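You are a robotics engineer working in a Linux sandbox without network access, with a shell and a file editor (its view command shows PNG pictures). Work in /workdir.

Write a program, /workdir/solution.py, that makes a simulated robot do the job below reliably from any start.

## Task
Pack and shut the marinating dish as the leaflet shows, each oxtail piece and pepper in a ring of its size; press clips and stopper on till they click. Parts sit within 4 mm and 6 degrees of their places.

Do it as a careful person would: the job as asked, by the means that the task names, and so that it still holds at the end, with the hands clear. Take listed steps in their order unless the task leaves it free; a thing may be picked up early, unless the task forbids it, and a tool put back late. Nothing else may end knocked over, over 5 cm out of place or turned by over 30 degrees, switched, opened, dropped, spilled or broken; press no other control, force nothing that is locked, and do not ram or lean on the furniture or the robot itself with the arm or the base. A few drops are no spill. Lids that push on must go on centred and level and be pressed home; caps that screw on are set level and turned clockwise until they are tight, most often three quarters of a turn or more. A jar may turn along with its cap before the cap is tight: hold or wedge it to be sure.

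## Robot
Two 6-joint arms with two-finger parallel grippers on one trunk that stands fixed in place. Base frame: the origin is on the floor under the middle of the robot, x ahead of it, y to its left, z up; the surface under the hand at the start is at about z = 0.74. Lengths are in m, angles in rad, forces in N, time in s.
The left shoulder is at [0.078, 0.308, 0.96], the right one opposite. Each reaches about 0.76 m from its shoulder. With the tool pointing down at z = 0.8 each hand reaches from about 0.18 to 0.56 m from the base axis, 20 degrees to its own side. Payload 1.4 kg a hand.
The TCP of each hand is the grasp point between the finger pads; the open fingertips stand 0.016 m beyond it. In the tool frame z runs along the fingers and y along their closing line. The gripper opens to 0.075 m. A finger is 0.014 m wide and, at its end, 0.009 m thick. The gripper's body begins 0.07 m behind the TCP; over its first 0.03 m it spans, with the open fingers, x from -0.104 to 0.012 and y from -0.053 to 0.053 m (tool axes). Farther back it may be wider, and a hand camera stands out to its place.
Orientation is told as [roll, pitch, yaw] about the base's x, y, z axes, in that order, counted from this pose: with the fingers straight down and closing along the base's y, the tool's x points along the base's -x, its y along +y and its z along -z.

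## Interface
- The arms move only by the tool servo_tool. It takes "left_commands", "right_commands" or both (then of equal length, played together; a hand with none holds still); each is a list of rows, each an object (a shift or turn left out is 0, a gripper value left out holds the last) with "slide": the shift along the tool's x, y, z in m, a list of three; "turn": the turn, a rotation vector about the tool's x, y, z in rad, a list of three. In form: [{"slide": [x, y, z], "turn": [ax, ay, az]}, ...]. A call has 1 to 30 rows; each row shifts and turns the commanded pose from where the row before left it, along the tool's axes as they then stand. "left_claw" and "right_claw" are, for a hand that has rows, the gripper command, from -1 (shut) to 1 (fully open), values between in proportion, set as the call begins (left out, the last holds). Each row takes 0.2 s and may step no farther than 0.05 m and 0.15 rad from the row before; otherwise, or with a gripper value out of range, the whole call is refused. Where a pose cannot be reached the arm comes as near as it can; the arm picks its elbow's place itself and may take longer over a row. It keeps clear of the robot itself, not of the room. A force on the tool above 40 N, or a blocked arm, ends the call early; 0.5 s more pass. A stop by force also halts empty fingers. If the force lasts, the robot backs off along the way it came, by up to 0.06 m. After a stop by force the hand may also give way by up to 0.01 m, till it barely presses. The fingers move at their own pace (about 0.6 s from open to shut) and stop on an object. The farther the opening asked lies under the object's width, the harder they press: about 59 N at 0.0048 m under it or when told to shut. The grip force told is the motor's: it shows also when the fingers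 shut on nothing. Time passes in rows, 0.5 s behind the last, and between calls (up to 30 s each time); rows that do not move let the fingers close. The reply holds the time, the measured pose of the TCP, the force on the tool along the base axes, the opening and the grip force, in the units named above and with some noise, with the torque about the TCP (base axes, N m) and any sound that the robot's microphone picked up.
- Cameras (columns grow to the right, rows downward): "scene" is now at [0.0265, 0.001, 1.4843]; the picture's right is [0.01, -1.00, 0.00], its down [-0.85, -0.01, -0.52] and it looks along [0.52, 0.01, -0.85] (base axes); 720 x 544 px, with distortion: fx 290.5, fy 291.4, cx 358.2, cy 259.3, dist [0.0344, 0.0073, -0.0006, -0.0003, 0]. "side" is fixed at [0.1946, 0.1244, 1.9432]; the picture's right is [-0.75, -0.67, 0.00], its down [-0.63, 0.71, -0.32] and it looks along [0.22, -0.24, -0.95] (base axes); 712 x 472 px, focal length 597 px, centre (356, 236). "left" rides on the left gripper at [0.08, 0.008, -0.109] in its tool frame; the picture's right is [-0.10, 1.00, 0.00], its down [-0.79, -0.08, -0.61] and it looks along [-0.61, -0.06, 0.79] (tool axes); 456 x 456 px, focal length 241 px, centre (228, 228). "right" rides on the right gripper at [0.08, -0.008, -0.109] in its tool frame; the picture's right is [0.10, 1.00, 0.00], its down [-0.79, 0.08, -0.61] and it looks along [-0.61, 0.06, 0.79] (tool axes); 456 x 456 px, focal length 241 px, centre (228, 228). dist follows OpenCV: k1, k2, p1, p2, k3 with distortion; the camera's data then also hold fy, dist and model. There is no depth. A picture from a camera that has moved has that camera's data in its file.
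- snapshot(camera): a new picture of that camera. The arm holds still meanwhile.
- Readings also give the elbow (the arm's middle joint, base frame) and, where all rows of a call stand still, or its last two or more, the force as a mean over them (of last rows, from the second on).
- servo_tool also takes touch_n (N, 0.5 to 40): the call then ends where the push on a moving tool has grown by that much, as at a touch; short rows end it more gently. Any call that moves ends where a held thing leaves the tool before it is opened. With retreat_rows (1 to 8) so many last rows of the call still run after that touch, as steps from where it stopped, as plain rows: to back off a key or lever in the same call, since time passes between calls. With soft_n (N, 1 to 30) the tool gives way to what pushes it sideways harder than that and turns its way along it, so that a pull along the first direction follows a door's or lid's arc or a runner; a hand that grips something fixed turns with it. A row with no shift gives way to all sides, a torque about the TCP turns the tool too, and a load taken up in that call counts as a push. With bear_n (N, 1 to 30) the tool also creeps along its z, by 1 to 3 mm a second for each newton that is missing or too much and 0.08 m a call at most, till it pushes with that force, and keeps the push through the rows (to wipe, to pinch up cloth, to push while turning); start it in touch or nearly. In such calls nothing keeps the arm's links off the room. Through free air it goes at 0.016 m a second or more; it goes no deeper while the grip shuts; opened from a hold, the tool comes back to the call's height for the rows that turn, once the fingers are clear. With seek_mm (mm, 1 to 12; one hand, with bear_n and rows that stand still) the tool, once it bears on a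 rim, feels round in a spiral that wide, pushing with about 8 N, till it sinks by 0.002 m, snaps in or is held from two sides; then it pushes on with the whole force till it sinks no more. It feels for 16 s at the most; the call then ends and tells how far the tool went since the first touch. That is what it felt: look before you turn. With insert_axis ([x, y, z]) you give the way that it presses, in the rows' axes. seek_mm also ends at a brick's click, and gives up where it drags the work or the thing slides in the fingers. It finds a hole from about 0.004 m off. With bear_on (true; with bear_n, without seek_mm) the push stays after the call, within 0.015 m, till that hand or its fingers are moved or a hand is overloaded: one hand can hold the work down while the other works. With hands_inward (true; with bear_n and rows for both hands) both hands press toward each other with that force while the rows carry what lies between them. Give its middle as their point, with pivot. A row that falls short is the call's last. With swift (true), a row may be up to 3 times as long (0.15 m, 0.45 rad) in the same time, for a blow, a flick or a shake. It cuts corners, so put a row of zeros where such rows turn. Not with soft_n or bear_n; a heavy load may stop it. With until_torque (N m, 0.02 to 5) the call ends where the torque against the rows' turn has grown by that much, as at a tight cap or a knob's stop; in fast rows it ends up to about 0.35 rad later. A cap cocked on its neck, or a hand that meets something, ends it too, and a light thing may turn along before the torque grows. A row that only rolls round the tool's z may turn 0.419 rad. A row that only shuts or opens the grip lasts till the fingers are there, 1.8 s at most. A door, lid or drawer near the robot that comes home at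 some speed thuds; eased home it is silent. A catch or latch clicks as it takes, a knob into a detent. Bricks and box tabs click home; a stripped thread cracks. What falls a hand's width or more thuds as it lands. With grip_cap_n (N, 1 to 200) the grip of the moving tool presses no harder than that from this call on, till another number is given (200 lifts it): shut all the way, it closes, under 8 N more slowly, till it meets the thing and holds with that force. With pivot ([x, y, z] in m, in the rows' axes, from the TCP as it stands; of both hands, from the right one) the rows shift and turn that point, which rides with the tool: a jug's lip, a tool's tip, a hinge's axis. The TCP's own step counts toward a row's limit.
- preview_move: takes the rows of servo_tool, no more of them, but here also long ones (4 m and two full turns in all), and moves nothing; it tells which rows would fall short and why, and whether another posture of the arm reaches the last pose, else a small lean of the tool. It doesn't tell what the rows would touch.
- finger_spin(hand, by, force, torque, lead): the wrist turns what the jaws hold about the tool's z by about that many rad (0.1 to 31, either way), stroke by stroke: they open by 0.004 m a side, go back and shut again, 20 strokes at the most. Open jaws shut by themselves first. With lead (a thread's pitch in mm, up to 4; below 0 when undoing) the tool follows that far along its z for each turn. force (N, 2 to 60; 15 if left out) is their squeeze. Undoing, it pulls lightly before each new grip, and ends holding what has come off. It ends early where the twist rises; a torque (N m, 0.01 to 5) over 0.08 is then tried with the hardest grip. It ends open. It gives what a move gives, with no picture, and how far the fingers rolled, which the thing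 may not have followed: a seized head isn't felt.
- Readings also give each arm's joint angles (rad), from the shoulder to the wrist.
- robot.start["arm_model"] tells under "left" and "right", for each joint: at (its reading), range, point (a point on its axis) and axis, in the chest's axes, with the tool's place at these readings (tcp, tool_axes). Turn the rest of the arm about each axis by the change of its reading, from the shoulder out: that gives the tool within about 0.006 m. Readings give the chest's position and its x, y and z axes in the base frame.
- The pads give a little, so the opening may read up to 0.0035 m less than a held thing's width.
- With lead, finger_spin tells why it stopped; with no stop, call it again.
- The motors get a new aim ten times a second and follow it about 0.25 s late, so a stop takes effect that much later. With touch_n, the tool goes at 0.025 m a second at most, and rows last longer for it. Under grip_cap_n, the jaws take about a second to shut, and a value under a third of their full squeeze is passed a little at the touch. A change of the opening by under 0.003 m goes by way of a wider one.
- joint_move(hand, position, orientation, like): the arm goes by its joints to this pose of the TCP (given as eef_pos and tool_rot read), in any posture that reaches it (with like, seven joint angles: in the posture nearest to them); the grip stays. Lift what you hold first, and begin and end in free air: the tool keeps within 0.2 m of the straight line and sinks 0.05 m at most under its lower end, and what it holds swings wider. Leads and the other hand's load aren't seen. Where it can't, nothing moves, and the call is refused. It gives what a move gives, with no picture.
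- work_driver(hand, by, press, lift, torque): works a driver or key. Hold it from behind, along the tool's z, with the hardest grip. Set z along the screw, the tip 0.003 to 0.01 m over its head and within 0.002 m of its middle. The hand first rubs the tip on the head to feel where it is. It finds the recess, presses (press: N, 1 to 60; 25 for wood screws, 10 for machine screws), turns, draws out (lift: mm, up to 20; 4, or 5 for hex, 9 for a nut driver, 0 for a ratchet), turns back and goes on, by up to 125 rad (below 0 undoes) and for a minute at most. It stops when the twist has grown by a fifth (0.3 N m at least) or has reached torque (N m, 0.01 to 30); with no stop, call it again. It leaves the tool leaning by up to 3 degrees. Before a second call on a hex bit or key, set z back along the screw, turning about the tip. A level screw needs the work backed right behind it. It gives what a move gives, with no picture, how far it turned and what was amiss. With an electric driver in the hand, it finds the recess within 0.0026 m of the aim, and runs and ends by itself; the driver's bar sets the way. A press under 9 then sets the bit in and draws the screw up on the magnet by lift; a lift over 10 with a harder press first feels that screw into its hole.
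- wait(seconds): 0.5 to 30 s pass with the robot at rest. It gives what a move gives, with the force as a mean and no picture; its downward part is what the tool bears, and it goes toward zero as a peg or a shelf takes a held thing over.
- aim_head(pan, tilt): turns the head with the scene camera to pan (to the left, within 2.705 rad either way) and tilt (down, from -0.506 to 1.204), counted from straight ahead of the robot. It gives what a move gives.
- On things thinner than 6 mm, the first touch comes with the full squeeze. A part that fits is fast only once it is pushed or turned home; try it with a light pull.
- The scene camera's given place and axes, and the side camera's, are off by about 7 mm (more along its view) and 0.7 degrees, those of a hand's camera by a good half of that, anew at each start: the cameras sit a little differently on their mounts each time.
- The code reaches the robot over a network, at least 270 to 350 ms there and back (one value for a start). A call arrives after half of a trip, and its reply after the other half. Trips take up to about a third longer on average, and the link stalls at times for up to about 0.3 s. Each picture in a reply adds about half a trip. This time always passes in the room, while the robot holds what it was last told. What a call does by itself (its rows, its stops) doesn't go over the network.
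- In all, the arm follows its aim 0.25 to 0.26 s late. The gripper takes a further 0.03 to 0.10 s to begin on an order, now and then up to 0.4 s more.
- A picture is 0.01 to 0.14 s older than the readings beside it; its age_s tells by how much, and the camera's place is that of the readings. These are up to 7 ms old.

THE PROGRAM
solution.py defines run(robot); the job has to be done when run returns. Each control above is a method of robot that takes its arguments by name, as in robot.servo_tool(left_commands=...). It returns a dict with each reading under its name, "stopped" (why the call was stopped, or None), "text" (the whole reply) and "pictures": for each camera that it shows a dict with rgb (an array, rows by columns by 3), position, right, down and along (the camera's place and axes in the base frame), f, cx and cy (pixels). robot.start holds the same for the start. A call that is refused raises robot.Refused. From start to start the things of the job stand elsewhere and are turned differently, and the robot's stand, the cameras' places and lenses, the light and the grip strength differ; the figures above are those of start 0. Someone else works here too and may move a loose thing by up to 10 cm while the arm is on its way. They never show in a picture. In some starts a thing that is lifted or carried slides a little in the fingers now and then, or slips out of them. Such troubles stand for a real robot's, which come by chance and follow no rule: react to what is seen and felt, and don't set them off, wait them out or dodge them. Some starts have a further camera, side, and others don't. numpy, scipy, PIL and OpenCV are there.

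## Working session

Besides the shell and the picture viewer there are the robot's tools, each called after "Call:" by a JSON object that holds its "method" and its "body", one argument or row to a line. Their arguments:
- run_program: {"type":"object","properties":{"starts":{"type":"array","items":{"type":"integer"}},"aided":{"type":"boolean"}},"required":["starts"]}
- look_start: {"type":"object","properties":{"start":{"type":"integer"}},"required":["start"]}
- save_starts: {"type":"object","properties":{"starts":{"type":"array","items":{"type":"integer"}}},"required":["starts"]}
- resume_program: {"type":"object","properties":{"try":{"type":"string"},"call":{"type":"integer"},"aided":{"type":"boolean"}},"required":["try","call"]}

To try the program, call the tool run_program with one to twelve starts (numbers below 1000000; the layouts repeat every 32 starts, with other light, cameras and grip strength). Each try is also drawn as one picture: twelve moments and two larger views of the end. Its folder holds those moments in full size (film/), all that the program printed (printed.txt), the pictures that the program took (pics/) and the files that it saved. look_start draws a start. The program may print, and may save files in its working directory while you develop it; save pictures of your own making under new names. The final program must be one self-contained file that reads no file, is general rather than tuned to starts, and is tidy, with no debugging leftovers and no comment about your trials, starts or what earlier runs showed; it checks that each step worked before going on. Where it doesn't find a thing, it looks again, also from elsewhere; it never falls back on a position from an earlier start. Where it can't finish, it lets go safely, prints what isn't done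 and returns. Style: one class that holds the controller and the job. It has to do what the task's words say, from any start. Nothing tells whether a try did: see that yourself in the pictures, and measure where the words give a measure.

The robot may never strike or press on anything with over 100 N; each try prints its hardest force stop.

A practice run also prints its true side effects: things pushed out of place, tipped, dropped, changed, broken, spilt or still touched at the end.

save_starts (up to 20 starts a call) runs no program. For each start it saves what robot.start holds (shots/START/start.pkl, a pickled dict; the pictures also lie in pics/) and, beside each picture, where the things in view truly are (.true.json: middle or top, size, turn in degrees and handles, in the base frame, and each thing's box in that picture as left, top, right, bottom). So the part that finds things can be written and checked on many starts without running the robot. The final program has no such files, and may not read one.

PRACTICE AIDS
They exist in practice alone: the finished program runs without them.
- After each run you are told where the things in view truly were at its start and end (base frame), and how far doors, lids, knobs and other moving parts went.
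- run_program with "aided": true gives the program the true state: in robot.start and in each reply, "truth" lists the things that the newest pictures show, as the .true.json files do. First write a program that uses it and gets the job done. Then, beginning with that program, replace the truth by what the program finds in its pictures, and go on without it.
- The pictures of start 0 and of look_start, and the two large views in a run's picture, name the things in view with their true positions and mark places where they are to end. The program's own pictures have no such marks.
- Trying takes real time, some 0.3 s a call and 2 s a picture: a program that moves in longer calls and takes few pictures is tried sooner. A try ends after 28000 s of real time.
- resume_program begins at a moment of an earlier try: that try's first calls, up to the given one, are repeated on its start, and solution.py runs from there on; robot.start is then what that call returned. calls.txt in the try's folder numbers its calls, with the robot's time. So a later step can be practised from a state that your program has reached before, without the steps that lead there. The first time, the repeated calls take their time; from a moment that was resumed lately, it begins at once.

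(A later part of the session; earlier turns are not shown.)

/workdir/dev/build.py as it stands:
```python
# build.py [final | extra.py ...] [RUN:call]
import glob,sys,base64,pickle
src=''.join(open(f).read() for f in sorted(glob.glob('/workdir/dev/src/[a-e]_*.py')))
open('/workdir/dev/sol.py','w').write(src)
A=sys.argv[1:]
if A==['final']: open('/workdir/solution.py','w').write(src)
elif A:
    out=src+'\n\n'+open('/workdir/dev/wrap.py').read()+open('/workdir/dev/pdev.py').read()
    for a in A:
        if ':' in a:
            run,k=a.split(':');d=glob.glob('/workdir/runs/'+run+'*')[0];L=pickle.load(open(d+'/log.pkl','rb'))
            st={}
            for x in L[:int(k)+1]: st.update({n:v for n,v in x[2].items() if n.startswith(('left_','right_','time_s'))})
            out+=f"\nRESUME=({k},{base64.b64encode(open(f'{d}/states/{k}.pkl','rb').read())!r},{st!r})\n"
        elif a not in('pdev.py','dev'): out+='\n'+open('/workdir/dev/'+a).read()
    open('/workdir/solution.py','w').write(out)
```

```bash
cd /workdir/dev; awk '$1>=382 && $1<=390' ../runs/056_start173/notes.txt | cut -c1-330; echo; awk '$1>=224 && $1<=242' ../runs/056_start169/notes.txt | cut -c1-330; echo;  awk '$1>=434 && $1<=510' ../runs/056_start175/notes.txt | grep -E "survey|SETBACK|TUMBLE|PLAN|STATE"| cut -c1-300; sed -n 383,391p ../runs/056_start173/calls.txt | cut -c1-120
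```

```text
382 1032s survey 16 dish[-5.6 -2.6 -0.0 -0.0] lid[0.7 -3.7 -0.0 0.6] larg[-9.0 -8.9 0.0 172.3] larg[-5.8 0.8 -0.0 -0.5] clip[-2.2 -4.1 0.0 0.6] clip[-1.9 -1.7 0.0 5.8] clip[-2.3 -0.6 0.0 6.3] clip[-2.1 -1.4 0.0 0.6] stop[-3.2 0.1 0.0 6.7]
382 1032s STATE 5 la[471.0 297.0 761.0]y57t91
382 1032s SETBACK dev topple
383 1032s survey 16 dish[-5.6 -2.6 -0.0 -0.0] lid[0.7 -3.7 -0.0 0.6] larg[-9.0 -8.9 0.0 172.3] larg[-5.8 0.8 -0.0 -0.5] clip[-2.2 -4.1 0.0 0.6] clip[-1.9 -1.7 0.0 5.8] clip[-2.3 -0.6 0.0 6.3] clip[-2.1 -1.4 0.0 0.6] stop[-3.2 0.1 0.0 6.7]
385 1042s    locate dish  sup 0.97 c0.94 seen 0.61 h0 moved [-0.7 0.8 -0.3 0.0 -0.0 0.0] err[-6.3 -3.3 -0.3 0.0]
385 1042s    locate rack  sup 0.95 c0.72 seen 0.54 h21 moved [0.5 -1.6 0.8 -0.1 -0.5 -0.5] err[-6.9 -2.8 0.5 0.5]
385 1042s    locate rack  sup 0.95 c0.72 seen 0.54 h21 moved [-0.0 0.0 0.6 -0.1 -0.4 0.0] err[-6.9 -2.8 0.5 0.5]
385 1042s    locate pepper  sup 0.89 c0.90 seen 0.98 h0 moved [1.2 -1.3 -0.0 0.0 -0.0 -0.0] err[-6.6 -3.0 0.2 -59.0]
385 1042s    locate pepper  sup 0.85 c0.77 seen 0.97 h0 moved [-0.3 0.9 -0.0 -0.0 0.0 -0.0] err[-7.4 -2.6 0.8 32.9]
385 1042s    locate small oxtail  sup 0.91 c0.77 seen 0.98 h0 moved [-0.7 -0.4 0.0 -0.0 -0.0 7.4] err[-6.4 -2.8 0.5 1.7]
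385 1042s    locate large oxtail  sup 0.84 c0.78 seen 0.99 h0 moved [-1.2 0.1 0.0 0.0 -0.0 -6.2] err[-5.7 -2.4 -0.1 -6.6]
385 1042s    locate small oxtail  sup 0.80 c0.76 seen 0.98 h0 moved [-0.4 0.3 0.1 0.0 -0.0 1.4] err[-6.3 -3.4 0.7 -0.1]
385 1042s  INSPECTED True est [-0.5 1.6 179.5] rack[1.0 -1.0 -1.0] la0.9/2.3 sm0.5/1.0 sm1.1/2.3 sc1.6/2.0 sc2.0/1.2
387 1049s survey 16 dish[-6.3 -3.3 -0.0 0.0] lid[0.7 -3.7 -0.0 0.6] larg[-9.0 -8.9 0.0 172.3] larg[-5.8 0.8 -0.0 -0.5] clip[-2.2 -4.1 0.0 0.6] clip[-2.3 -0.6 0.0 6.3] clip[-1.9 -1.7 0.0 5.8] clip[-2.1 -1.4 0.0 0.6] stop[-3.2 0.1 0.0 6.7]
389 1055s TUMBLE [150.9 -531.9 740.0] yaw 20 la[471.0 297.0 761.0]y57t91 right cost 10.1 face 180 tilt 36 last lean 30 [516.0 -249.0 773.7] cpu 1.0

225 630s survey 17 dish[-17.1 -12.2 -0.0 0.3] lid[-17.3 -13.9 -0.0 -0.3] larg[-12.4 -6.5 0.0 171.1] larg[-14.6 -6.7 -0.0 -9.0] larg[-13.0 -6.5 -0.0 -9.6] larg[-13.8 -6.6 -0.0 169.8] smal[-12.6 -8.8 0.0 -156.9] smal[-25.1 -32.4 4.0 -78.4] clip[-14.9 -0.5 0.0 -0.1] clip[-14.1 -4.8 0.0 2.6] clip[-14.2 -1.4 0.0 2.6] clip[-16.4 -0.3 
225 630s STATE 6 sm[483.0 413.0 758.0]y-179t90
225 630s SETBACK dev topple
226 630s survey 17 dish[-17.1 -12.2 -0.0 0.3] lid[-17.3 -13.9 -0.0 -0.3] larg[-12.4 -6.5 0.0 171.1] larg[-14.6 -6.7 -0.0 -9.0] larg[-13.0 -6.5 -0.0 -9.6] larg[-13.8 -6.6 -0.0 169.8] smal[-12.6 -8.8 0.0 -156.9] smal[-25.1 -32.4 4.0 -78.4] clip[-14.9 -0.5 0.0 -0.1] clip[-14.1 -4.8 0.0 2.6] clip[-14.2 -1.4 0.0 2.6] clip[-16.4 -0.3 
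228 640s    locate dish  sup 0.90 c0.81 seen 0.73 h0 moved [1.9 -1.2 -1.7 -0.0 -0.0 -0.3] err[-15.8 -10.4 -1.7 0.0]
228 640s    locate rack  sup 0.69 c0.44 seen 0.77 h22 moved [1.6 2.2 0.7 0.0 -0.1 0.1] err[-15.9 -10.6 -1.0 0.2]
228 640s    locate rack  sup 0.69 c0.44 seen 0.78 h22 moved [-0.0 0.0 -0.9 0.0 -0.1 0.0] err[-15.9 -10.6 -0.9 0.2]
228 640s    locate pepper  sup 0.97 c0.84 seen 0.97 h0 moved [-0.9 -0.7 -0.1 0.0 0.0 0.0] err[-17.6 -9.9 -0.9 -14.8]
228 640s    locate pepper  sup 1.00 c0.75 seen 0.97 h0 moved [0.7 -0.9 -0.1 -0.0 0.0 -0.0] err[-16.5 -9.8 -1.1 62.4]
228 640s  INSPECTED True est [1.6 2.2 0.1] rack[-1.9 -2.1 0.0] sc2.7/1.0 sc1.5/2.1
228 640s PLAN small oxtail [457.9 380.6 740.0] left seat [402.0 -80.5 753.0] cost 4.4 w43 face 180 tilt 16 spin 90   cpu 0.5
231 652s    locate small oxtail NONE sup 0.19 c0.20 seen 0.98 h0 moved [2.9 -0.2 -0.0 0.0 0.0 139.1] err[-28.0 -32.8 4.0 60.7]
233 656s    locate small oxtail NONE sup 0.21 c0.21 seen 0.98 h0 moved [3.4 -0.3 -0.0 -0.0 -0.0 136.2] err[-28.5 -32.9 4.0 57.8]
235 662s    locate small oxtail NONE sup 0.15 c0.15 seen 0.99 h0 moved [-4.0 5.0 0.0 -0.0 0.0 -124.9] err[-20.1 -36.5 4.0 156.7]
235 662s SETBACK the small oxtail is not where it was seen
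238 673s survey 17 dish[-15.8 -10.4 -0.0 0.0] lid[-17.3 -13.9 -0.0 -0.3] larg[-12.4 -6.5 0.0 171.1] larg[-14.6 -6.7 -0.0 -9.0] larg[-13.0 -6.5 -0.0 -9.6] larg[-13.8 -6.6 -0.0 169.8] smal[-12.6 -8.8 0.0 -156.9] smal[-25.2 -32.5 4.0 -78.9] clip[-14.9 -0.5 0.0 -0.1] clip[-14.1 -4.8 0.0 2.6] clip[-14.2 -1.4 0.0 2.6] clip[-16.4 -0.3 
239 673s survey 17 dish[-15.8 -10.4 -0.0 0.0] lid[-17.3 -13.9 -0.0 -0.3] larg[-12.4 -6.5 0.0 171.1] larg[-14.6 -6.7 -0.0 -9.0] larg[-13.0 -6.5 -0.0 -9.6] larg[-13.8 -6.6 -0.0 169.8] smal[-12.6 -8.8 0.0 -156.9] smal[-25.2 -32.5 4.0 -78.9] clip[-14.9 -0.5 0.0 -0.1] clip[-14.1 -4.8 0.0 2.6] clip[-14.2 -1.4 0.0 2.6] clip[-16.4 -0.3 
241 682s TUMBLE [192.9 -250.9 740.0] yaw 75 sm[483.0 413.0 758.0]y-179t90 left cost 12.1 face 180 tilt 54 last lean 22 [500.0 63.7 774.3] cpu 0.6

435 1186s survey 17 dish[1.0 -6.8 0.0 -0.5] lid[6.6 -13.5 0.0 -0.4] larg[-0.8 -3.5 -0.0 170.1] larg[0.4 -5.1 -0.0 -9.9] larg[-21.1 -12.5 10.0 -94.6] clip[2.0 -5.2 0.0 0.3] clip[9.1 -10.3 0.0 -5.5] clip[7.7 -10.0 0.0 -4.2] clip[3.8 -7.1 0.0 0.2] stop[9.4 -9.8 0.0 31.8]
435 1186s STATE 6 la[440.0 328.0 761.0]y96t91
435 1186s SETBACK dev topple
436 1186s survey 17 dish[1.0 -6.8 0.0 -0.5] lid[6.6 -13.5 0.0 -0.4] larg[-0.8 -3.5 -0.0 170.1] larg[0.4 -5.1 -0.0 -9.9] larg[-21.1 -12.5 10.0 -94.6] clip[2.0 -5.2 0.0 0.3] clip[9.1 -10.3 0.0 -5.5] clip[7.7 -10.0 0.0 -4.2] clip[3.8 -7.1 0.0 0.2] stop[9.4 -9.8 0.0 31.8]
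440 1203s survey 17 dish[3.3 -6.4 0.0 -0.5] lid[6.6 -13.5 0.0 -0.4] larg[0.4 -5.1 -0.0 -9.9] larg[-0.8 -3.5 -0.0 170.1] larg[-21.1 -12.5 10.0 -94.6] clip[2.0 -5.2 0.0 0.3] clip[9.1 -10.3 0.0 -5.5] clip[7.7 -10.0 0.0 -4.2] clip[3.8 -7.1 0.0 0.2] stop[9.4 -9.8 0.0 31.8]
440 1203s PLAN large oxtail [373.4 220.9 744.0] left REST [388.0 92.0 744.0] cost 6.8 w48 face 165 tilt 8 spin 165   cpu 4.3
461 1259s PLAN large oxtail [388.0 92.0 744.0] right seat [505.0 -223.0 753.0] cost 5.0 w48 face 345 tilt 0 spin 195   cpu 0.8
494 1348s PLAN large oxtail [418.9 315.5 740.0] left seat [430.7 -70.2 753.0] cost 5.6 w48 face 345 tilt 0 spin 0   cpu 0.4
501 1369s SETBACK the large oxtail is not where it was seen
504 1377s survey 17 dish[3.6 -6.4 0.0 -0.3] lid[6.6 -13.5 0.0 -0.4] larg[-0.1 -4.5 -0.0 -4.0] larg[-21.0 -13.3 10.0 -94.3] clip[2.0 -5.2 0.0 0.3] clip[9.1 -10.3 0.0 -5.5] clip[7.7 -10.0 0.0 -4.2] clip[3.8 -7.1 0.0 0.2] stop[9.4 -9.8 0.0 31.8]
505 1377s survey 17 dish[3.6 -6.4 0.0 -0.3] lid[6.6 -13.5 0.0 -0.4] larg[-0.1 -4.5 -0.0 -4.0] larg[-21.0 -13.3 10.0 -94.3] clip[2.0 -5.2 0.0 0.3] clip[9.1 -10.3 0.0 -5.5] clip[7.7 -10.0 0.0 -4.2] clip[3.8 -7.1 0.0 0.2] stop[9.4 -9.8 0.0 31.8]
508 1391s TUMBLE [441.6 323.5 740.0] yaw 180 la[440.0 328.0 761.0]y96t91 left cost 7.3 face 180 tilt 48 last lean 30 [388.0 391.0 773.7] cpu 0.8
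383 1034.9 s snapshot
384 1041.5 s servo_tool
385 1041.8 s snapshot
386 1049.0 s servo_tool
387 1049.3 s snapshot
388 1055.3 s servo_tool
389 1055.6 s snapshot
390 1061.9 s servo_tool
391 1063.9 s servo_tool
```

```bash
cd /workdir/dev; python build.py final; cp ../solution.py final_v15.py; rm -rf src_v15; cp -r src src_v15; python -m pyflakes ../solution.py 2>/dev/null | head; python -c "import ast;ast.parse(open('/workdir/solution.py').read())"; grep -nE "truth|open\(|pickle|import " ../solution.py | head -20; wc -l ../solution.py
```

```text
2:import copy
3:import itertools
4:import math
5:from dataclasses import dataclass, field, replace
7:import cv2
8:import numpy as np
9:from scipy.optimize import least_squares, linear_sum_assignment
10:from scipy.spatial.transform import Rotation
2257 ../solution.py
```

Call:
{"method": "run_program", "body": {
  "starts": [1012,1013,1014,1015,1016,1017,1018,1019,1020,1021,1022,1023],
  "aided": false
}}

```text
start 1012: the program ran to its end; ended at 1436 s after 609 calls; force stops 0; side effects: none; picture: runs/057_start1012/film.png
truly, at the start (base frame, m): marinating dish middle [0.366, -0.102, 0.77], turned -94.0 degrees; marinating rack middle [0.583, 0.25, 0.761], turned -95.0 degrees; large curried oxtail piece middle [0.353, 0.275, 0.761], turned -70.0 degrees; large curried oxtail piece middle [0.354, 0.2, 0.761], turned -3.0 degrees; large curried oxtail piece middle [0.286, 0.125, 0.761], turned 64.0 degrees; large curried oxtail piece middle [0.267, 0.408, 0.757], turned 136.0 degrees; small curried oxtail piece middle [0.448, 0.302, 0.757], turned -106.0 degrees; small curried oxtail piece middle [0.354, 0.124, 0.761], turned -3.0 degrees; scotch bonnet pepper middle [0.508, -0.186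, 0.756], turned -3.0 degrees; scotch bonnet pepper middle [0.55, 0.012, 0.756], turned 109.0 degrees; marinating lid middle [0.388, -0.389, 0.757], turned -1.0 degrees; lid clip middle [0.508, -0.086, 0.751], turned -86.0 degrees; lid clip middle [0.494, 0.011, 0.751], turned -16.0 degrees; lid clip middle [0.232, -0.035, 0.751], turned -150.0 degrees; lid clip middle [0.498, -0.256, 0.751], turned -53.0 degrees; vent stopper middle [0.552, -0.127, 0.752], turned 101.0 degrees
truly, at the end (base frame, m): marinating dish middle [0.366, -0.102, 0.77], turned -94.0 degrees; marinating rack middle [0.366, -0.103, 0.767], turned -94.0 degrees; large curried oxtail piece middle [0.323, -0.176, 0.77], turned 124.0 degrees; large curried oxtail piece middle [0.332, -0.025, 0.77], turned 49.0 degrees; large curried oxtail piece middle [0.4, -0.183, 0.77], turned -122.0 degrees; large curried oxtail piece middle [0.409, -0.029, 0.77], turned -70.0 degrees; small curried oxtail piece middle [0.322, -0.1, 0.77], turned -111.0 degrees; small curried oxtail piece middle [0.411, -0.106, 0.77], turned 39.0 degrees; scotch bonnet pepper middle [0.363, -0.141, 0.769], turned 27.0 degrees; scotch bonnet pepper middle [0.37, -0.066, 0.769], turned 178.0 degrees; marinating lid middle [0.366, -0.102, 0.81], turned -94.0 degrees; lid clip middle [0.337, 0.039, 0.799], turned -94.0 degrees; lid clip middle [0.413, 0.034, 0.799], turned -94.0 degrees; lid clip middle [0.319, -0.239, 0.799], turned 87.0 degrees; lid clip middle [0.395, -0.244, 0.799], turned -94.0 degrees; vent stopper middle [0.366, -0.102, 0.828], turned -57.0 degrees
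The dish is packed and shut.

start 1013: the program ran to its end; ended at 1296 s after 535 calls; force stops 0; side effects: none; picture: runs/057_start1013/film.png
truly, at the start (base frame, m): marinating dish middle [0.295, -0.1, 0.77], turned -90.0 degrees; marinating rack middle [0.449, 0.2, 0.761], turned -90.0 degrees; large curried oxtail piece middle [0.311, 0.412, 0.757], turned 121.0 degrees; large curried oxtail piece middle [0.312, 0.192, 0.761], turned -2.0 degrees; large curried oxtail piece middle [0.245, 0.116, 0.761], turned 65.0 degrees; large curried oxtail piece middle [0.328, 0.333, 0.757], turned 93.0 degrees; small curried oxtail piece middle [0.291, 0.266, 0.761], turned -90.0 degrees; small curried oxtail piece middle [0.313, 0.116, 0.761], turned -2.0 degrees; scotch bonnet pepper middle [0.436, 0.047, 0.756], turned -80.0 degrees; scotch bonnet pepper middle [0.5, 0.044, 0.756], turned 54.0 degrees; marinating lid middle [0.319, -0.456, 0.757], turned 113.0 degrees; lid clip middle [0.497, -0.28, 0.751], turned 31.0 degrees; lid clip middle [0.437, -0.082, 0.751], turned 106.0 degrees; lid clip middle [0.468, -0.215, 0.751], turned 97.0 degrees; lid clip middle [0.472, -0.161, 0.751], turned 32.0 degrees; vent stopper middle [0.423, -0.005, 0.752], turned 155.0 degrees
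truly, at the end (base frame, m): marinating dish middle [0.295, -0.1, 0.77], turned -91.0 degrees; marinating rack middle [0.297, -0.101, 0.767], turned -90.0 degrees; large curried oxtail piece middle [0.258, -0.176, 0.77], turned 122.0 degrees; large curried oxtail piece middle [0.26, -0.024, 0.77], turned -52.0 degrees; large curried oxtail piece middle [0.335, -0.178, 0.77], turned -137.0 degrees; large curried oxtail piece middle [0.334, -0.025, 0.77], turned 36.0 degrees; small curried oxtail piece middle [0.252, -0.1, 0.77], turned -15.0 degrees; small curried oxtail piece middle [0.34, -0.101, 0.77], turned 45.0 degrees; scotch bonnet pepper middle [0.296, -0.136, 0.769], turned -124.0 degrees; scotch bonnet pepper middle [0.297, -0.063, 0.769], turned -119.0 degrees; marinating lid middle [0.295, -0.1, 0.81], turned -91.0 degrees; lid clip middle [0.334, 0.039, 0.799], turned 89.0 degrees; lid clip middle [0.256, -0.239, 0.799], turned -90.0 degrees; lid clip middle [0.258, 0.039, 0.799], turned 90.0 degrees; lid clip middle [0.332, -0.239, 0.799], turned -91.0 degrees; vent stopper middle [0.295, -0.1, 0.828], turned -55.0 degrees
The dish is packed and shut.

start 1014: the program ran to its end; ended at 1945 s after 792 calls; force stops 0; side effects: none; picture: runs/057_start1014/film.png
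truly, at the start (base frame, m): marinating dish middle [0.455, -0.2, 0.77], turned -90.0 degrees; marinating rack middle [0.671, 0.19, 0.761], turned 116.0 degrees; large curried oxtail piece middle [0.454, 0.162, 0.761], turned -71.0 degrees; large curried oxtail piece middle [0.453, 0.086, 0.761], turned -4.0 degrees; large curried oxtail piece middle [0.427, 0.004, 0.761], turned -81.0 degrees; large curried oxtail piece middle [0.438, 0.279, 0.757], turned 161.0 degrees; small curried oxtail piece middle [0.382, 0.09, 0.761], turned -71.0 degrees; small curried oxtail piece middle [0.332, -0.155, 0.757], turned -176.0 degrees; scotch bonnet pepper middle [0.621, -0.063, 0.756], turned -177.0 degrees; scotch bonnet pepper middle [0.608, -0.176, 0.756], turned -3.0 degrees; marinating lid middle [0.515, -0.52, 0.757], turned -4.0 degrees; lid clip middle [0.661, -0.311, 0.751], turned -107.0 degrees; lid clip middle [0.586, -0.327, 0.751], turned 34.0 degrees; lid clip middle [0.614, -0.254, 0.751], turned -173.0 degrees; lid clip middle [0.421, -0.403, 0.751], turned -86.0 degrees; vent stopper middle [0.479, -0.385, 0.752], turned 106.0 degrees
truly, at the end (base frame, m): marinating dish middle [0.456, -0.2, 0.77], turned -90.0 degrees; marinating rack middle [0.458, -0.198, 0.767], turned 90.0 degrees; large curried oxtail piece middle [0.494, -0.124, 0.77], turned 158.0 degrees; large curried oxtail piece middle [0.494, -0.276, 0.77], turned -100.0 degrees; large curried oxtail piece middle [0.419, -0.276, 0.77], turned -26.0 degrees; large curried oxtail piece middle [0.418, -0.122, 0.77], turned -116.0 degrees; small curried oxtail piece middle [0.414, -0.199, 0.77], turned -73.0 degrees; small curried oxtail piece middle [0.5, -0.198, 0.77], turned 41.0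 degrees; scotch bonnet pepper middle [0.458, -0.235, 0.769], turned -133.0 degrees; scotch bonnet pepper middle [0.457, -0.162, 0.769], turned -119.0 degrees; marinating lid middle [0.456, -0.2, 0.81], turned 90.0 degrees; lid clip middle [0.417, -0.339, 0.799], turned -90.0 degrees; lid clip middle [0.418, -0.061, 0.799], turned 90.0 degrees; lid clip middle [0.494, -0.061, 0.799], turned 91.0 degrees; lid clip middle [0.493, -0.339, 0.799], turned -90.0 degrees; vent stopper middle [0.456, -0.2, 0.828], turned -50.0 degrees
Setback: the fingers have not got the small oxtail
The dish is packed and shut.

start 1015: the program ran to its end; ended at 1999 s after 795 calls; force stops 0; side effects: none; picture: runs/057_start1015/film.png
truly, at the start (base frame, m): marinating dish middle [0.379, -0.091, 0.77], turned -93.0 degrees; marinating rack middle [0.613, 0.271, 0.761], turned -13.0 degrees; large curried oxtail piece middle [0.532, 0.119, 0.757], turned -71.0 degrees; large curried oxtail piece middle [0.404, 0.2, 0.761], turned -3.0 degrees; large curried oxtail piece middle [0.336, 0.125, 0.761], turned 64.0 degrees; large curried oxtail piece middle [0.416, 0.38, 0.757], turned 140.0 degrees; small curried oxtail piece middle [0.274, 0.235, 0.757], turned 138.0 degrees; small curried oxtail piece middle [0.404, 0.124, 0.761], turned -3.0 degrees; scotch bonnet pepper middle [0.532, 0.047, 0.756], turned -89.0 degrees; scotch bonnet pepper middle [0.597, -0.004, 0.756], turned -47.0 degrees; marinating lid middle [0.453, -0.414, 0.757], turned 179.0 degrees; lid clip middle [0.525, -0.099, 0.751], turned -20.0 degrees; lid clip middle [0.578, -0.074, 0.751], turned -72.0 degrees; lid clip middle [0.529, -0.251, 0.751], turned -116.0 degrees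; lid clip middle [0.604, -0.12, 0.751], turned -67.0 degrees; vent stopper middle [0.532, -0.029, 0.752], turned 9.0 degrees
truly, at the end (base frame, m): marinating dish middle [0.379, -0.091, 0.77], turned -93.0 degrees; marinating rack middle [0.379, -0.09, 0.767], turned -93.0 degrees; large curried oxtail piece middle [0.338, -0.166, 0.77], turned 125.0 degrees; large curried oxtail piece middle [0.346, -0.012, 0.77], turned -119.0 degrees; large curried oxtail piece middle [0.415, -0.169, 0.77], turned 46.0 degrees; large curried oxtail piece middle [0.424, -0.019, 0.77], turned -53.0 degrees; small curried oxtail piece middle [0.334, -0.087, 0.77], turned 130.0 degrees; small curried oxtail piece middle [0.424, -0.093, 0.77], turned -46.0 degrees; scotch bonnet pepper middle [0.379, -0.055, 0.769], turned 31.0 degrees; scotch bonnet pepper middle [0.378, -0.127, 0.769], turned -67.0 degrees; marinating lid middle [0.38, -0.091, 0.81], turned 87.0 degrees; lid clip middle [0.41, -0.232, 0.799], turned -93.0 degrees; lid clip middle [0.349, 0.05, 0.799], turned 87.0 degrees; lid clip middle [0.334, -0.228, 0.799], turned 87.0 degrees; lid clip middle [0.425, 0.046, 0.799], turned -92.0 degrees; vent stopper middle [0.38, -0.091, 0.828], turned -66.0 degrees
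The dish is packed and shut.

start 1016: the program ran to its end; ended at 1449 s after 597 calls; force stops 0; side effects: none; picture: runs/057_start1016/film.png
truly, at the start (base frame, m): marinating dish middle [0.344, -0.094, 0.77], turned -86.0 degrees; marinating rack middle [0.599, 0.231, 0.761], turned -147.0 degrees; large curried oxtail piece middle [0.37, 0.208, 0.761], turned 176.0 degrees; large curried oxtail piece middle [0.357, 0.381, 0.757], turned 42.0 degrees; large curried oxtail piece middle [0.286, 0.125, 0.761], turned 64.0 degrees; large curried oxtail piece middle [0.286, 0.275, 0.761], turned 131.0 degrees; small curried oxtail piece middle [0.282, 0.201, 0.761], turned -70.0 degrees; small curried oxtail piece middle [0.354, 0.124, 0.761], turned -3.0 degrees; scotch bonnet pepper middle [0.51, -0.048, 0.756], turned 72.0 degrees; scotch bonnet pepper middle [0.501, -0.17, 0.756], turned -57.0 degrees; marinating lid middle [0.406, -0.38, 0.757], turned 179.0 degrees; lid clip middle [0.515, -0.223, 0.751], turned 79.0 degrees; lid clip middle [0.489, 0.044, 0.751], turned 31.0 degrees; lid clip middle [0.22, 0.008, 0.751], turned 158.0 degrees; lid clip middle [0.562, -0.17, 0.751], turned 16.0 degrees; vent stopper middle [0.541, -0.107, 0.752], turned -102.0 degrees
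truly, at the end (base frame, m): marinating dish middle [0.359, -0.103, 0.77], turned -87.0 degrees; marinating rack middle [0.359, -0.101, 0.767], turned 93.0 degrees; large curried oxtail piece middle [0.317, -0.029, 0.77], turned -122.0 degrees; large curried oxtail piece middle [0.323, -0.18, 0.77], turned -39.0 degrees; large curried oxtail piece middle [0.401, -0.176, 0.77], turned -142.0 degrees; large curried oxtail piece middle [0.391, -0.026, 0.77], turned -73.0 degrees; small curried oxtail piece middle [0.315, -0.105, 0.77], turned -72.0 degrees; small curried oxtail piece middle [0.403, -0.101, 0.77], turned -53.0 degrees; scotch bonnet pepper middle [0.361, -0.138, 0.769], turned -114.0 degrees; scotch bonnet pepper middle [0.357, -0.066, 0.769], turned -34.0 degrees; marinating lid middle [0.359, -0.103, 0.81], turned 93.0 degrees; lid clip middle [0.328, -0.243, 0.799], turned 93.0 degrees; lid clip middle [0.39, 0.038, 0.799], turned -87.0 degrees; lid clip middle [0.314, 0.034, 0.799], turned 93.0 degrees; lid clip middle [0.404, -0.24, 0.799], turned -87.0 degrees; vent stopper middle [0.359, -0.103, 0.828], turned -101.0 degrees
The dish is packed and shut.

start 1017: the program ran to its end; ended at 1364 s after 586 calls; force stops 0; side effects: none; picture: runs/057_start1017/film.png
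truly, at the start (base frame, m): marinating dish middle [0.355, -0.2, 0.77], turned -90.0 degrees; marinating rack middle [0.577, 0.116, 0.761], turned -167.0 degrees; large curried oxtail piece middle [0.344, 0.166, 0.761], turned -67.0 degrees; large curried oxtail piece middle [0.349, 0.283, 0.757], turned 177.0 degrees; large curried oxtail piece middle [0.285, 0.013, 0.761], turned 67.0 degrees; large curried oxtail piece middle [0.242, 0.291, 0.757], turned -81.0 degrees; small curried oxtail piece middle [0.229, -0.113, 0.757], turned -14.0 degrees; small curried oxtail piece middle [0.352, 0.016, 0.761], turned 0.0 degrees; scotch bonnet pepper middle [0.546, -0.023, 0.756], turned 170.0 degrees; scotch bonnet pepper middle [0.494, -0.094, 0.756], turned 66.0 degrees; marinating lid middle [0.394, -0.532, 0.757], turned 159.0 degrees; lid clip middle [0.527, -0.265, 0.751], turned 17.0 degrees; lid clip middle [0.507, -0.163, 0.751], turned 106.0 degrees; lid clip middle [0.56, -0.325, 0.751], turned 177.0 degrees; lid clip middle [0.517, -0.204, 0.751], turned 75.0 degrees; vent stopper middle [0.545, -0.106, 0.752], turned 83.0 degrees
truly, at the end (base frame, m): marinating dish middle [0.381, -0.199, 0.77], turned -90.0 degrees; marinating rack middle [0.383, -0.199, 0.767], turned 90.0 degrees; large curried oxtail piece middle [0.344, -0.276, 0.77], turned 155.0 degrees; large curried oxtail piece middle [0.344, -0.123, 0.77], turned -99.0 degrees; large curried oxtail piece middle [0.419, -0.275, 0.77], turned 108.0 degrees; large curried oxtail piece middle [0.421, -0.125, 0.77], turned 32.0 degrees; small curried oxtail piece middle [0.427, -0.2, 0.77], turned -104.0 degrees; small curried oxtail piece middle [0.339, -0.198, 0.77], turned -48.0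 degrees; scotch bonnet pepper middle [0.383, -0.235, 0.769], turned -15.0 degrees; scotch bonnet pepper middle [0.382, -0.162, 0.769], turned 64.0 degrees; marinating lid middle [0.382, -0.199, 0.81], turned -90.0 degrees; lid clip middle [0.42, -0.06, 0.799], turned 90.0 degrees; lid clip middle [0.344, -0.06, 0.799], turned -90.0 degrees; lid clip middle [0.343, -0.338, 0.799], turned 90.0 degrees; lid clip middle [0.419, -0.338, 0.799], turned -90.0 degrees; vent stopper middle [0.382, -0.199, 0.828], turned 103.0 degrees
Setback: the right hand was stopped on its way
The dish is packed and shut.

start 1018: the program ran to its end; ended at 1625 s after 669 calls; force stops 0; side effects: none; picture: runs/057_start1018/film.png
truly, at the start (base frame, m): marinating dish middle [0.355, -0.15, 0.77], turned -90.0 degrees; marinating rack middle [0.544, 0.261, 0.761], turned -32.0 degrees; large curried oxtail piece middle [0.338, 0.265, 0.761], turned -71.0 degrees; large curried oxtail piece middle [0.338, 0.19, 0.761], turned -4.0 degrees; large curried oxtail piece middle [0.269, 0.116, 0.761], turned 63.0 degrees; large curried oxtail piece middle [0.271, 0.266, 0.761], turned 130.0 degrees; small curried oxtail piece middle [0.266, 0.192, 0.761], turned -71.0 degrees; small curried oxtail piece middle [0.337, 0.114, 0.761], turned -4.0 degrees; scotch bonnet pepper middle [0.545, 0.035, 0.756], turned 148.0 degrees; scotch bonnet pepper middle [0.484, -0.159, 0.756], turned 107.0 degrees; marinating lid middle [0.396, -0.522, 0.757], turned -50.0 degrees; lid clip middle [0.559, -0.133, 0.751], turned -157.0 degrees; lid clip middle [0.482, -0.239, 0.751], turned 2.0 degrees; lid clip middle [0.242, -0.158, 0.751], turned -26.0 degrees; lid clip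 middle [0.55, -0.279, 0.751], turned -139.0 degrees; vent stopper middle [0.506, -0.08, 0.752], turned -59.0 degrees
truly, at the end (base frame, m): marinating dish middle [0.373, -0.15, 0.77], turned -90.0 degrees; marinating rack middle [0.374, -0.151, 0.767], turned -90.0 degrees; large curried oxtail piece middle [0.334, -0.073, 0.77], turned -101.0 degrees; large curried oxtail piece middle [0.413, -0.229, 0.77], turned -159.0 degrees; large curried oxtail piece middle [0.333, -0.227, 0.77], turned 139.0 degrees; large curried oxtail piece middle [0.411, -0.076, 0.77], turned -58.0 degrees; small curried oxtail piece middle [0.328, -0.151, 0.77], turned -135.0 degrees; small curried oxtail piece middle [0.415, -0.15, 0.77], turned 33.0 degrees; scotch bonnet pepper middle [0.372, -0.116, 0.769], turned 77.0 degrees; scotch bonnet pepper middle [0.374, -0.187, 0.769], turned -145.0 degrees; marinating lid middle [0.373, -0.151, 0.81], turned -90.0 degrees; lid clip middle [0.411, -0.011, 0.799], turned 90.0 degrees; lid clip middle [0.335, -0.011, 0.799], turned 90.0 degrees; lid clip middle [0.334, -0.289, 0.799], turned 90.0 degrees; lid clip middle [0.41, -0.289, 0.799], turned 90.0 degrees; vent stopper middle [0.373, -0.151, 0.828], turned -50.0 degrees
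Setback: the left hand does not come up
Setback: the hand does not get down to the large oxtail
The dish is packed and shut.

start 1019: the program ran to its end; ended at 1308 s after 555 calls; force stops 0; side effects: none; picture: runs/057_start1019/film.png
truly, at the start (base frame, m): marinating dish middle [0.405, -0.2, 0.77], turned -90.0 degrees; marinating rack middle [0.599, 0.122, 0.761], turned -90.0 degrees; large curried oxtail piece middle [0.343, 0.17, 0.761], turned 113.0 degrees; large curried oxtail piece middle [0.39, 0.092, 0.761], turned -7.0 degrees; large curried oxtail piece middle [0.318, 0.022, 0.761], turned 60.0 degrees; large curried oxtail piece middle [0.397, 0.285, 0.757], turned 81.0 degrees; small curried oxtail piece middle [0.319, 0.099, 0.761], turned -74.0 degrees; small curried oxtail piece middle [0.385, 0.017, 0.761], turned -7.0 degrees; scotch bonnet pepper middle [0.484, 0.012, 0.756], turned -169.0 degrees; scotch bonnet pepper middle [0.594, -0.308, 0.756], turned 68.0 degrees; marinating lid middle [0.457, -0.469, 0.757], turned 6.0 degrees; lid clip middle [0.533, -0.187, 0.751], turned -59.0 degrees; lid clip middle [0.607, -0.115, 0.751], turned 139.0 degrees; lid clip middle [0.275, -0.152, 0.751], turned -169.0 degrees; lid clip middle [0.531, -0.246, 0.751], turned -72.0 degrees; vent stopper middle [0.542, -0.104, 0.752], turned 12.0 degrees
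truly, at the end (base frame, m): marinating dish middle [0.406, -0.201, 0.77], turned -90.0 degrees; marinating rack middle [0.406, -0.201, 0.767], turned -90.0 degrees; large curried oxtail piece middle [0.366, -0.278, 0.77], turned 138.0 degrees; large curried oxtail piece middle [0.442, -0.276, 0.77], turned -168.0 degrees; large curried oxtail piece middle [0.444, -0.126, 0.77], turned 33.0 degrees; large curried oxtail piece middle [0.368, -0.124, 0.77], turned -102.0 degrees; small curried oxtail piece middle [0.362, -0.2, 0.77], turned -62.0 degrees; small curried oxtail piece middle [0.448, -0.201, 0.77], turned 30.0 degrees; scotch bonnet pepper middle [0.407, -0.236, 0.769], turned -14.0 degrees; scotch bonnet pepper middle [0.405, -0.164, 0.769], turned -80.0 degrees; marinating lid middle [0.406, -0.201, 0.81], turned 90.0 degrees; lid clip middle [0.444, -0.062, 0.799], turned 90.0 degrees; lid clip middle [0.443, -0.34, 0.799], turned 90.0 degrees; lid clip middle [0.368, -0.062, 0.799], turned -90.0 degrees; lid clip middle [0.367, -0.34, 0.799], turned -90.0 degrees; vent stopper middle [0.406, -0.201, 0.828], turned 36.0 degrees
The dish is packed and shut.

start 1020: the program ran to its end; ended at 1538 s after 638 calls; force stops 0; side effects: none; picture: runs/057_start1020/film.png
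truly, at the start (base frame, m): marinating dish middle [0.411, -0.235, 0.77], turned -87.0 degrees; marinating rack middle [0.638, 0.158, 0.761], turned 147.0 degrees; large curried oxtail piece middle [0.31, 0.295, 0.757], turned 163.0 degrees; large curried oxtail piece middle [0.391, 0.063, 0.761], turned -2.0 degrees; large curried oxtail piece middle [0.326, -0.013, 0.761], turned 65.0 degrees; large curried oxtail piece middle [0.433, 0.257, 0.757], turned -146.0 degrees; small curried oxtail piece middle [0.32, 0.063, 0.761], turned -69.0 degrees; small curried oxtail piece middle [0.393, -0.012, 0.761], turned -2.0 degrees; scotch bonnet pepper middle [0.53, -0.04, 0.756], turned -85.0 degrees; scotch bonnet pepper middle [0.601, -0.195, 0.756], turned 52.0 degrees; marinating lid middle [0.45, -0.567, 0.757], turned -19.0 degrees; lid clip middle [0.608, -0.12, 0.751], turned 85.0 degrees; lid clip middle [0.601, -0.345, 0.751], turned 127.0 degrees; lid clip middle [0.535, -0.386, 0.751], turned 174.0 degrees; lid clip middle [0.561, -0.295, 0.751], turned -113.0 degrees; vent stopper middle [0.533, -0.217, 0.752], turned -166.0 degrees
truly, at the end (base frame, m): marinating dish middle [0.412, -0.234, 0.77], turned -87.0 degrees; marinating rack middle [0.411, -0.235, 0.767], turned -88.0 degrees; large curried oxtail piece middle [0.445, -0.157, 0.77], turned -145.0 degrees; large curried oxtail piece middle [0.377, -0.313, 0.77], turned -123.0 degrees; large curried oxtail piece middle [0.369, -0.16, 0.77], turned -115.0 degrees; large curried oxtail piece middle [0.453, -0.309, 0.77], turned -157.0 degrees; small curried oxtail piece middle [0.455, -0.234, 0.77], turned -70.0 degrees; small curried oxtail piece middle [0.368, -0.238, 0.77], turned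 45.0 degrees; scotch bonnet pepper middle [0.413, -0.272, 0.769], turned -141.0 degrees; scotch bonnet pepper middle [0.409, -0.199, 0.769], turned -120.0 degrees; marinating lid middle [0.412, -0.235, 0.81], turned 93.0 degrees; lid clip middle [0.456, -0.372, 0.799], turned 93.0 degrees; lid clip middle [0.367, -0.097, 0.799], turned -88.0 degrees; lid clip middle [0.38, -0.375, 0.799], turned 93.0 degrees; lid clip middle [0.443, -0.094, 0.799], turned -88.0 degrees; vent stopper middle [0.412, -0.235, 0.828], turned -145.0 degrees
Setback: the pepper is not where it was seen
The dish is packed and shut.

start 1021: the program ran to its end; ended at 1298 s after 546 calls; force stops 0; side effects: none; picture: runs/057_start1021/film.png
truly, at the start (base frame, m): marinating dish middle [0.353, -0.088, 0.77], turned -89.0 degrees; marinating rack middle [0.57, 0.312, 0.761], turned 169.0 degrees; large curried oxtail piece middle [0.329, 0.386, 0.757], turned 111.0 degrees; large curried oxtail piece middle [0.438, 0.114, 0.757], turned 173.0 degrees; large curried oxtail piece middle [0.59, 0.161, 0.757], turned 2.0 degrees; large curried oxtail piece middle [0.223, 0.392, 0.757], turned -19.0 degrees; small curried oxtail piece middle [0.282, 0.201, 0.761], turned -70.0 degrees; small curried oxtail piece middle [0.354, 0.124, 0.761], turned -3.0 degrees; scotch bonnet pepper middle [0.558, -0.004, 0.756], turned 62.0 degrees; scotch bonnet pepper middle [0.483, -0.059, 0.756], turned -96.0 degrees; marinating lid middle [0.404, -0.466, 0.757], turned -138.0 degrees; lid clip middle [0.487, -0.146, 0.751], turned 113.0 degrees; lid clip middle [0.49, 0.014, 0.751], turned 41.0 degrees; lid clip middle [0.468, -0.197, 0.751], turned -158.0 degrees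; lid clip middle [0.549, -0.22, 0.751], turned 38.0 degrees; vent stopper middle [0.561, -0.128, 0.752], turned 29.0 degrees
truly, at the end (base frame, m): marinating dish middle [0.354, -0.088, 0.77], turned -89.0 degrees; marinating rack middle [0.353, -0.089, 0.767], turned 91.0 degrees; large curried oxtail piece middle [0.314, -0.012, 0.77], turned 49.0 degrees; large curried oxtail piece middle [0.393, -0.164, 0.77], turned 41.0 degrees; large curried oxtail piece middle [0.316, -0.166, 0.77], turned -29.0 degrees; large curried oxtail piece middle [0.389, -0.012, 0.77], turned -107.0 degrees; small curried oxtail piece middle [0.311, -0.089, 0.77], turned -62.0 degrees; small curried oxtail piece middle [0.399, -0.088, 0.77], turned 39.0 degrees; scotch bonnet pepper middle [0.354, -0.052, 0.769], turned 22.0 degrees; scotch bonnet pepper middle [0.355, -0.125, 0.769], turned 63.0 degrees; marinating lid middle [0.354, -0.088, 0.81], turned -89.0 degrees; lid clip middle [0.395, -0.227, 0.799], turned 91.0 degrees; lid clip middle [0.389, 0.051, 0.799], turned -89.0 degrees; lid clip middle [0.319, -0.228, 0.799], turned 91.0 degrees; lid clip middle [0.313, 0.05, 0.799], turned 91.0 degrees; vent stopper middle [0.354, -0.088, 0.828], turned 24.0 degrees
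The dish is packed and shut.

start 1022: the program ran to its end; ended at 1387 s after 583 calls; force stops 0; side effects: none; picture: runs/057_start1022/film.png
truly, at the start (base frame, m): marinating dish middle [0.285, -0.165, 0.77], turned -75.0 degrees; marinating rack middle [0.541, 0.232, 0.761], turned 82.0 degrees; large curried oxtail piece middle [0.19, 0.326, 0.757], turned -12.0 degrees; large curried oxtail piece middle [0.304, 0.15, 0.761], turned -3.0 degrees; large curried oxtail piece middle [0.236, 0.075, 0.761], turned 64.0 degrees; large curried oxtail piece middle [0.377, 0.328, 0.757], turned -137.0 degrees; small curried oxtail piece middle [0.232, 0.151, 0.761], turned -70.0 degrees; small curried oxtail piece middle [0.304, 0.074, 0.761], turned -3.0 degrees; scotch bonnet pepper middle [0.416, 0.082, 0.756], turned -74.0 degrees; scotch bonnet pepper middle [0.488, 0.064, 0.756], turned -43.0 degrees; marinating lid middle [0.351, -0.527, 0.757], turned 129.0 degrees; lid clip middle [0.44, -0.258, 0.751], turned 164.0 degrees; lid clip middle [0.467, -0.12, 0.751], turned -119.0 degrees; lid clip middle [0.493, -0.181, 0.751], turned 49.0 degrees; lid clip middle [0.506, -0.313, 0.751], turned 93.0 degrees; vent stopper middle [0.453, -0.028, 0.752], turned 77.0 degrees
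truly, at the end (base frame, m): marinating dish middle [0.285, -0.165, 0.77], turned -75.0 degrees; marinating rack middle [0.285, -0.166, 0.767], turned -75.0 degrees; large curried oxtail piece middle [0.341, -0.23, 0.77], turned 94.0 degrees; large curried oxtail piece middle [0.229, -0.102, 0.77], turned 95.0 degrees; large curried oxtail piece middle [0.269, -0.249, 0.77], turned 139.0 degrees; large curried oxtail piece middle [0.301, -0.082, 0.77], turned 158.0 degrees; small curried oxtail piece middle [0.243, -0.176, 0.77], turned -118.0 degrees; small curried oxtail piece middle [0.328, -0.153, 0.77], turned 61.0 degrees; scotch bonnet pepper middle [0.297, -0.2, 0.769], turned -131.0 degrees; scotch bonnet pepper middle [0.276, -0.132, 0.769], turned -11.0 degrees; marinating lid middle [0.286, -0.166, 0.81], turned 105.0 degrees; lid clip middle [0.285, -0.021, 0.799], turned -75.0 degrees; lid clip middle [0.358, -0.289, 0.799], turned 105.0 degrees; lid clip middle [0.212, -0.041, 0.799], turned -75.0 degrees; lid clip middle [0.285, -0.309, 0.799], turned 105.0 degrees; vent stopper middle [0.286, -0.166, 0.828], turned 96.0 degrees
Setback: the pepper is not where it was seen
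Setback: the right hand met something on its way down
The dish is packed and shut.

start 1023: the program ran to its end; ended at 1606 s after 682 calls; force stops 0; side effects: none; picture: runs/057_start1023/film.png
truly, at the start (base frame, m): marinating dish middle [0.405, -0.2, 0.77], turned -90.0 degrees; marinating rack middle [0.625, 0.165, 0.761], turned 99.0 degrees; large curried oxtail piece middle [0.475, 0.265, 0.757], turned -141.0 degrees; large curried oxtail piece middle [0.402, 0.086, 0.761], turned -3.0 degrees; large curried oxtail piece middle [0.334, 0.012, 0.761], turned 64.0 degrees; large curried oxtail piece middle [0.328, 0.317, 0.757], turned 50.0 degrees; small curried oxtail piece middle [0.33, 0.088, 0.761], turned -70.0 degrees; small curried oxtail piece middle [0.402, 0.011, 0.761], turned -3.0 degrees; scotch bonnet pepper middle [0.528, -0.196, 0.756], turned 123.0 degrees; scotch bonnet pepper middle [0.595, -0.139, 0.756], turned -2.0 degrees; marinating lid middle [0.447, -0.485, 0.757], turned -179.0 degrees; lid clip middle [0.54, -0.133, 0.751], turned -13.0 degrees; lid clip middle [0.531, -0.247, 0.751], turned -91.0 degrees; lid clip middle [0.539, -0.281, 0.751], turned 91.0 degrees; lid clip middle [0.601, -0.337, 0.751], turned 8.0 degrees; vent stopper middle [0.538, -0.345, 0.752], turned 15.0 degrees
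truly, at the end (base frame, m): marinating dish middle [0.405, -0.201, 0.77], turned -90.0 degrees; marinating rack middle [0.405, -0.2, 0.767], turned 90.0 degrees; large curried oxtail piece middle [0.367, -0.124, 0.77], turned 80.0 degrees; large curried oxtail piece middle [0.442, -0.277, 0.77], turned -161.0 degrees; large curried oxtail piece middle [0.366, -0.276, 0.77], turned -41.0 degrees; large curried oxtail piece middle [0.443, -0.124, 0.77], turned 27.0 degrees; small curried oxtail piece middle [0.449, -0.201, 0.77], turned -76.0 degrees; small curried oxtail piece middle [0.363, -0.2, 0.77], turned 36.0 degrees; scotch bonnet pepper middle [0.406, -0.238, 0.769], turned 83.0 degrees; scotch bonnet pepper middle [0.406, -0.165, 0.769], turned -26.0 degrees; marinating lid middle [0.405, -0.2, 0.81], turned 90.0 degrees; lid clip middle [0.443, -0.34, 0.799], turned -90.0 degrees; lid clip middle [0.367, -0.34, 0.799], turned 90.0 degrees; lid clip middle [0.368, -0.062, 0.799], turned -90.0 degrees; lid clip middle [0.444, -0.062, 0.799], turned 90.0 degrees; vent stopper middle [0.405, -0.2, 0.828], turned -133.0 degrees
The dish is packed and shut.
```

```bash
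cd /workdir/dev; cat chk.py; ls ../runs/057_start1017; cat ../runs/057_start1017/printed.txt | head -5 | cut -c1-300
```

```text
import numpy as np,sys
# start: dish(x y yaw) rack(x y yaw) 4 large, 2 small, 2 peppers, lid (x y), 4 clips, stopper  [mm]
def chk(line):
    n,*v=line.split();v=np.array(v,float);d,r=v[:3],v[3:6];p=v[6:].reshape(-1,2)
    def loc(o,q):
        a=np.radians(o[2]);return np.abs((q-o[:2])@np.array([[np.cos(a),-np.sin(a)],[np.sin(a),np.cos(a)]]))
    T=np.array([(76,38)]*4+[(0,44)]*2+[(36,0)]*2+[(0,0)]+[(139,38)]*4+[(0,0)])
    ed=np.linalg.norm(loc(d,p)-T,axis=1);er=np.linalg.norm(loc(r,p)-T,axis=1)
    print(n,'rack %.1f'%np.linalg.norm(r[:2]-d[:2]),'food/rack %.1f'%er[:8].max(),'food/dish %.1f'%ed[:8].max(),'lid %.1f clips %.1f stopper %.1f'%(ed[8],ed[9:13].max(),ed[13]))
for l in sys.stdin:
    if l.strip(): chk(l)
calls.txt
film
film.png
pics
printed.txt
solution.py
Setback: the right hand was stopped on its way
The dish is packed and shut.
```

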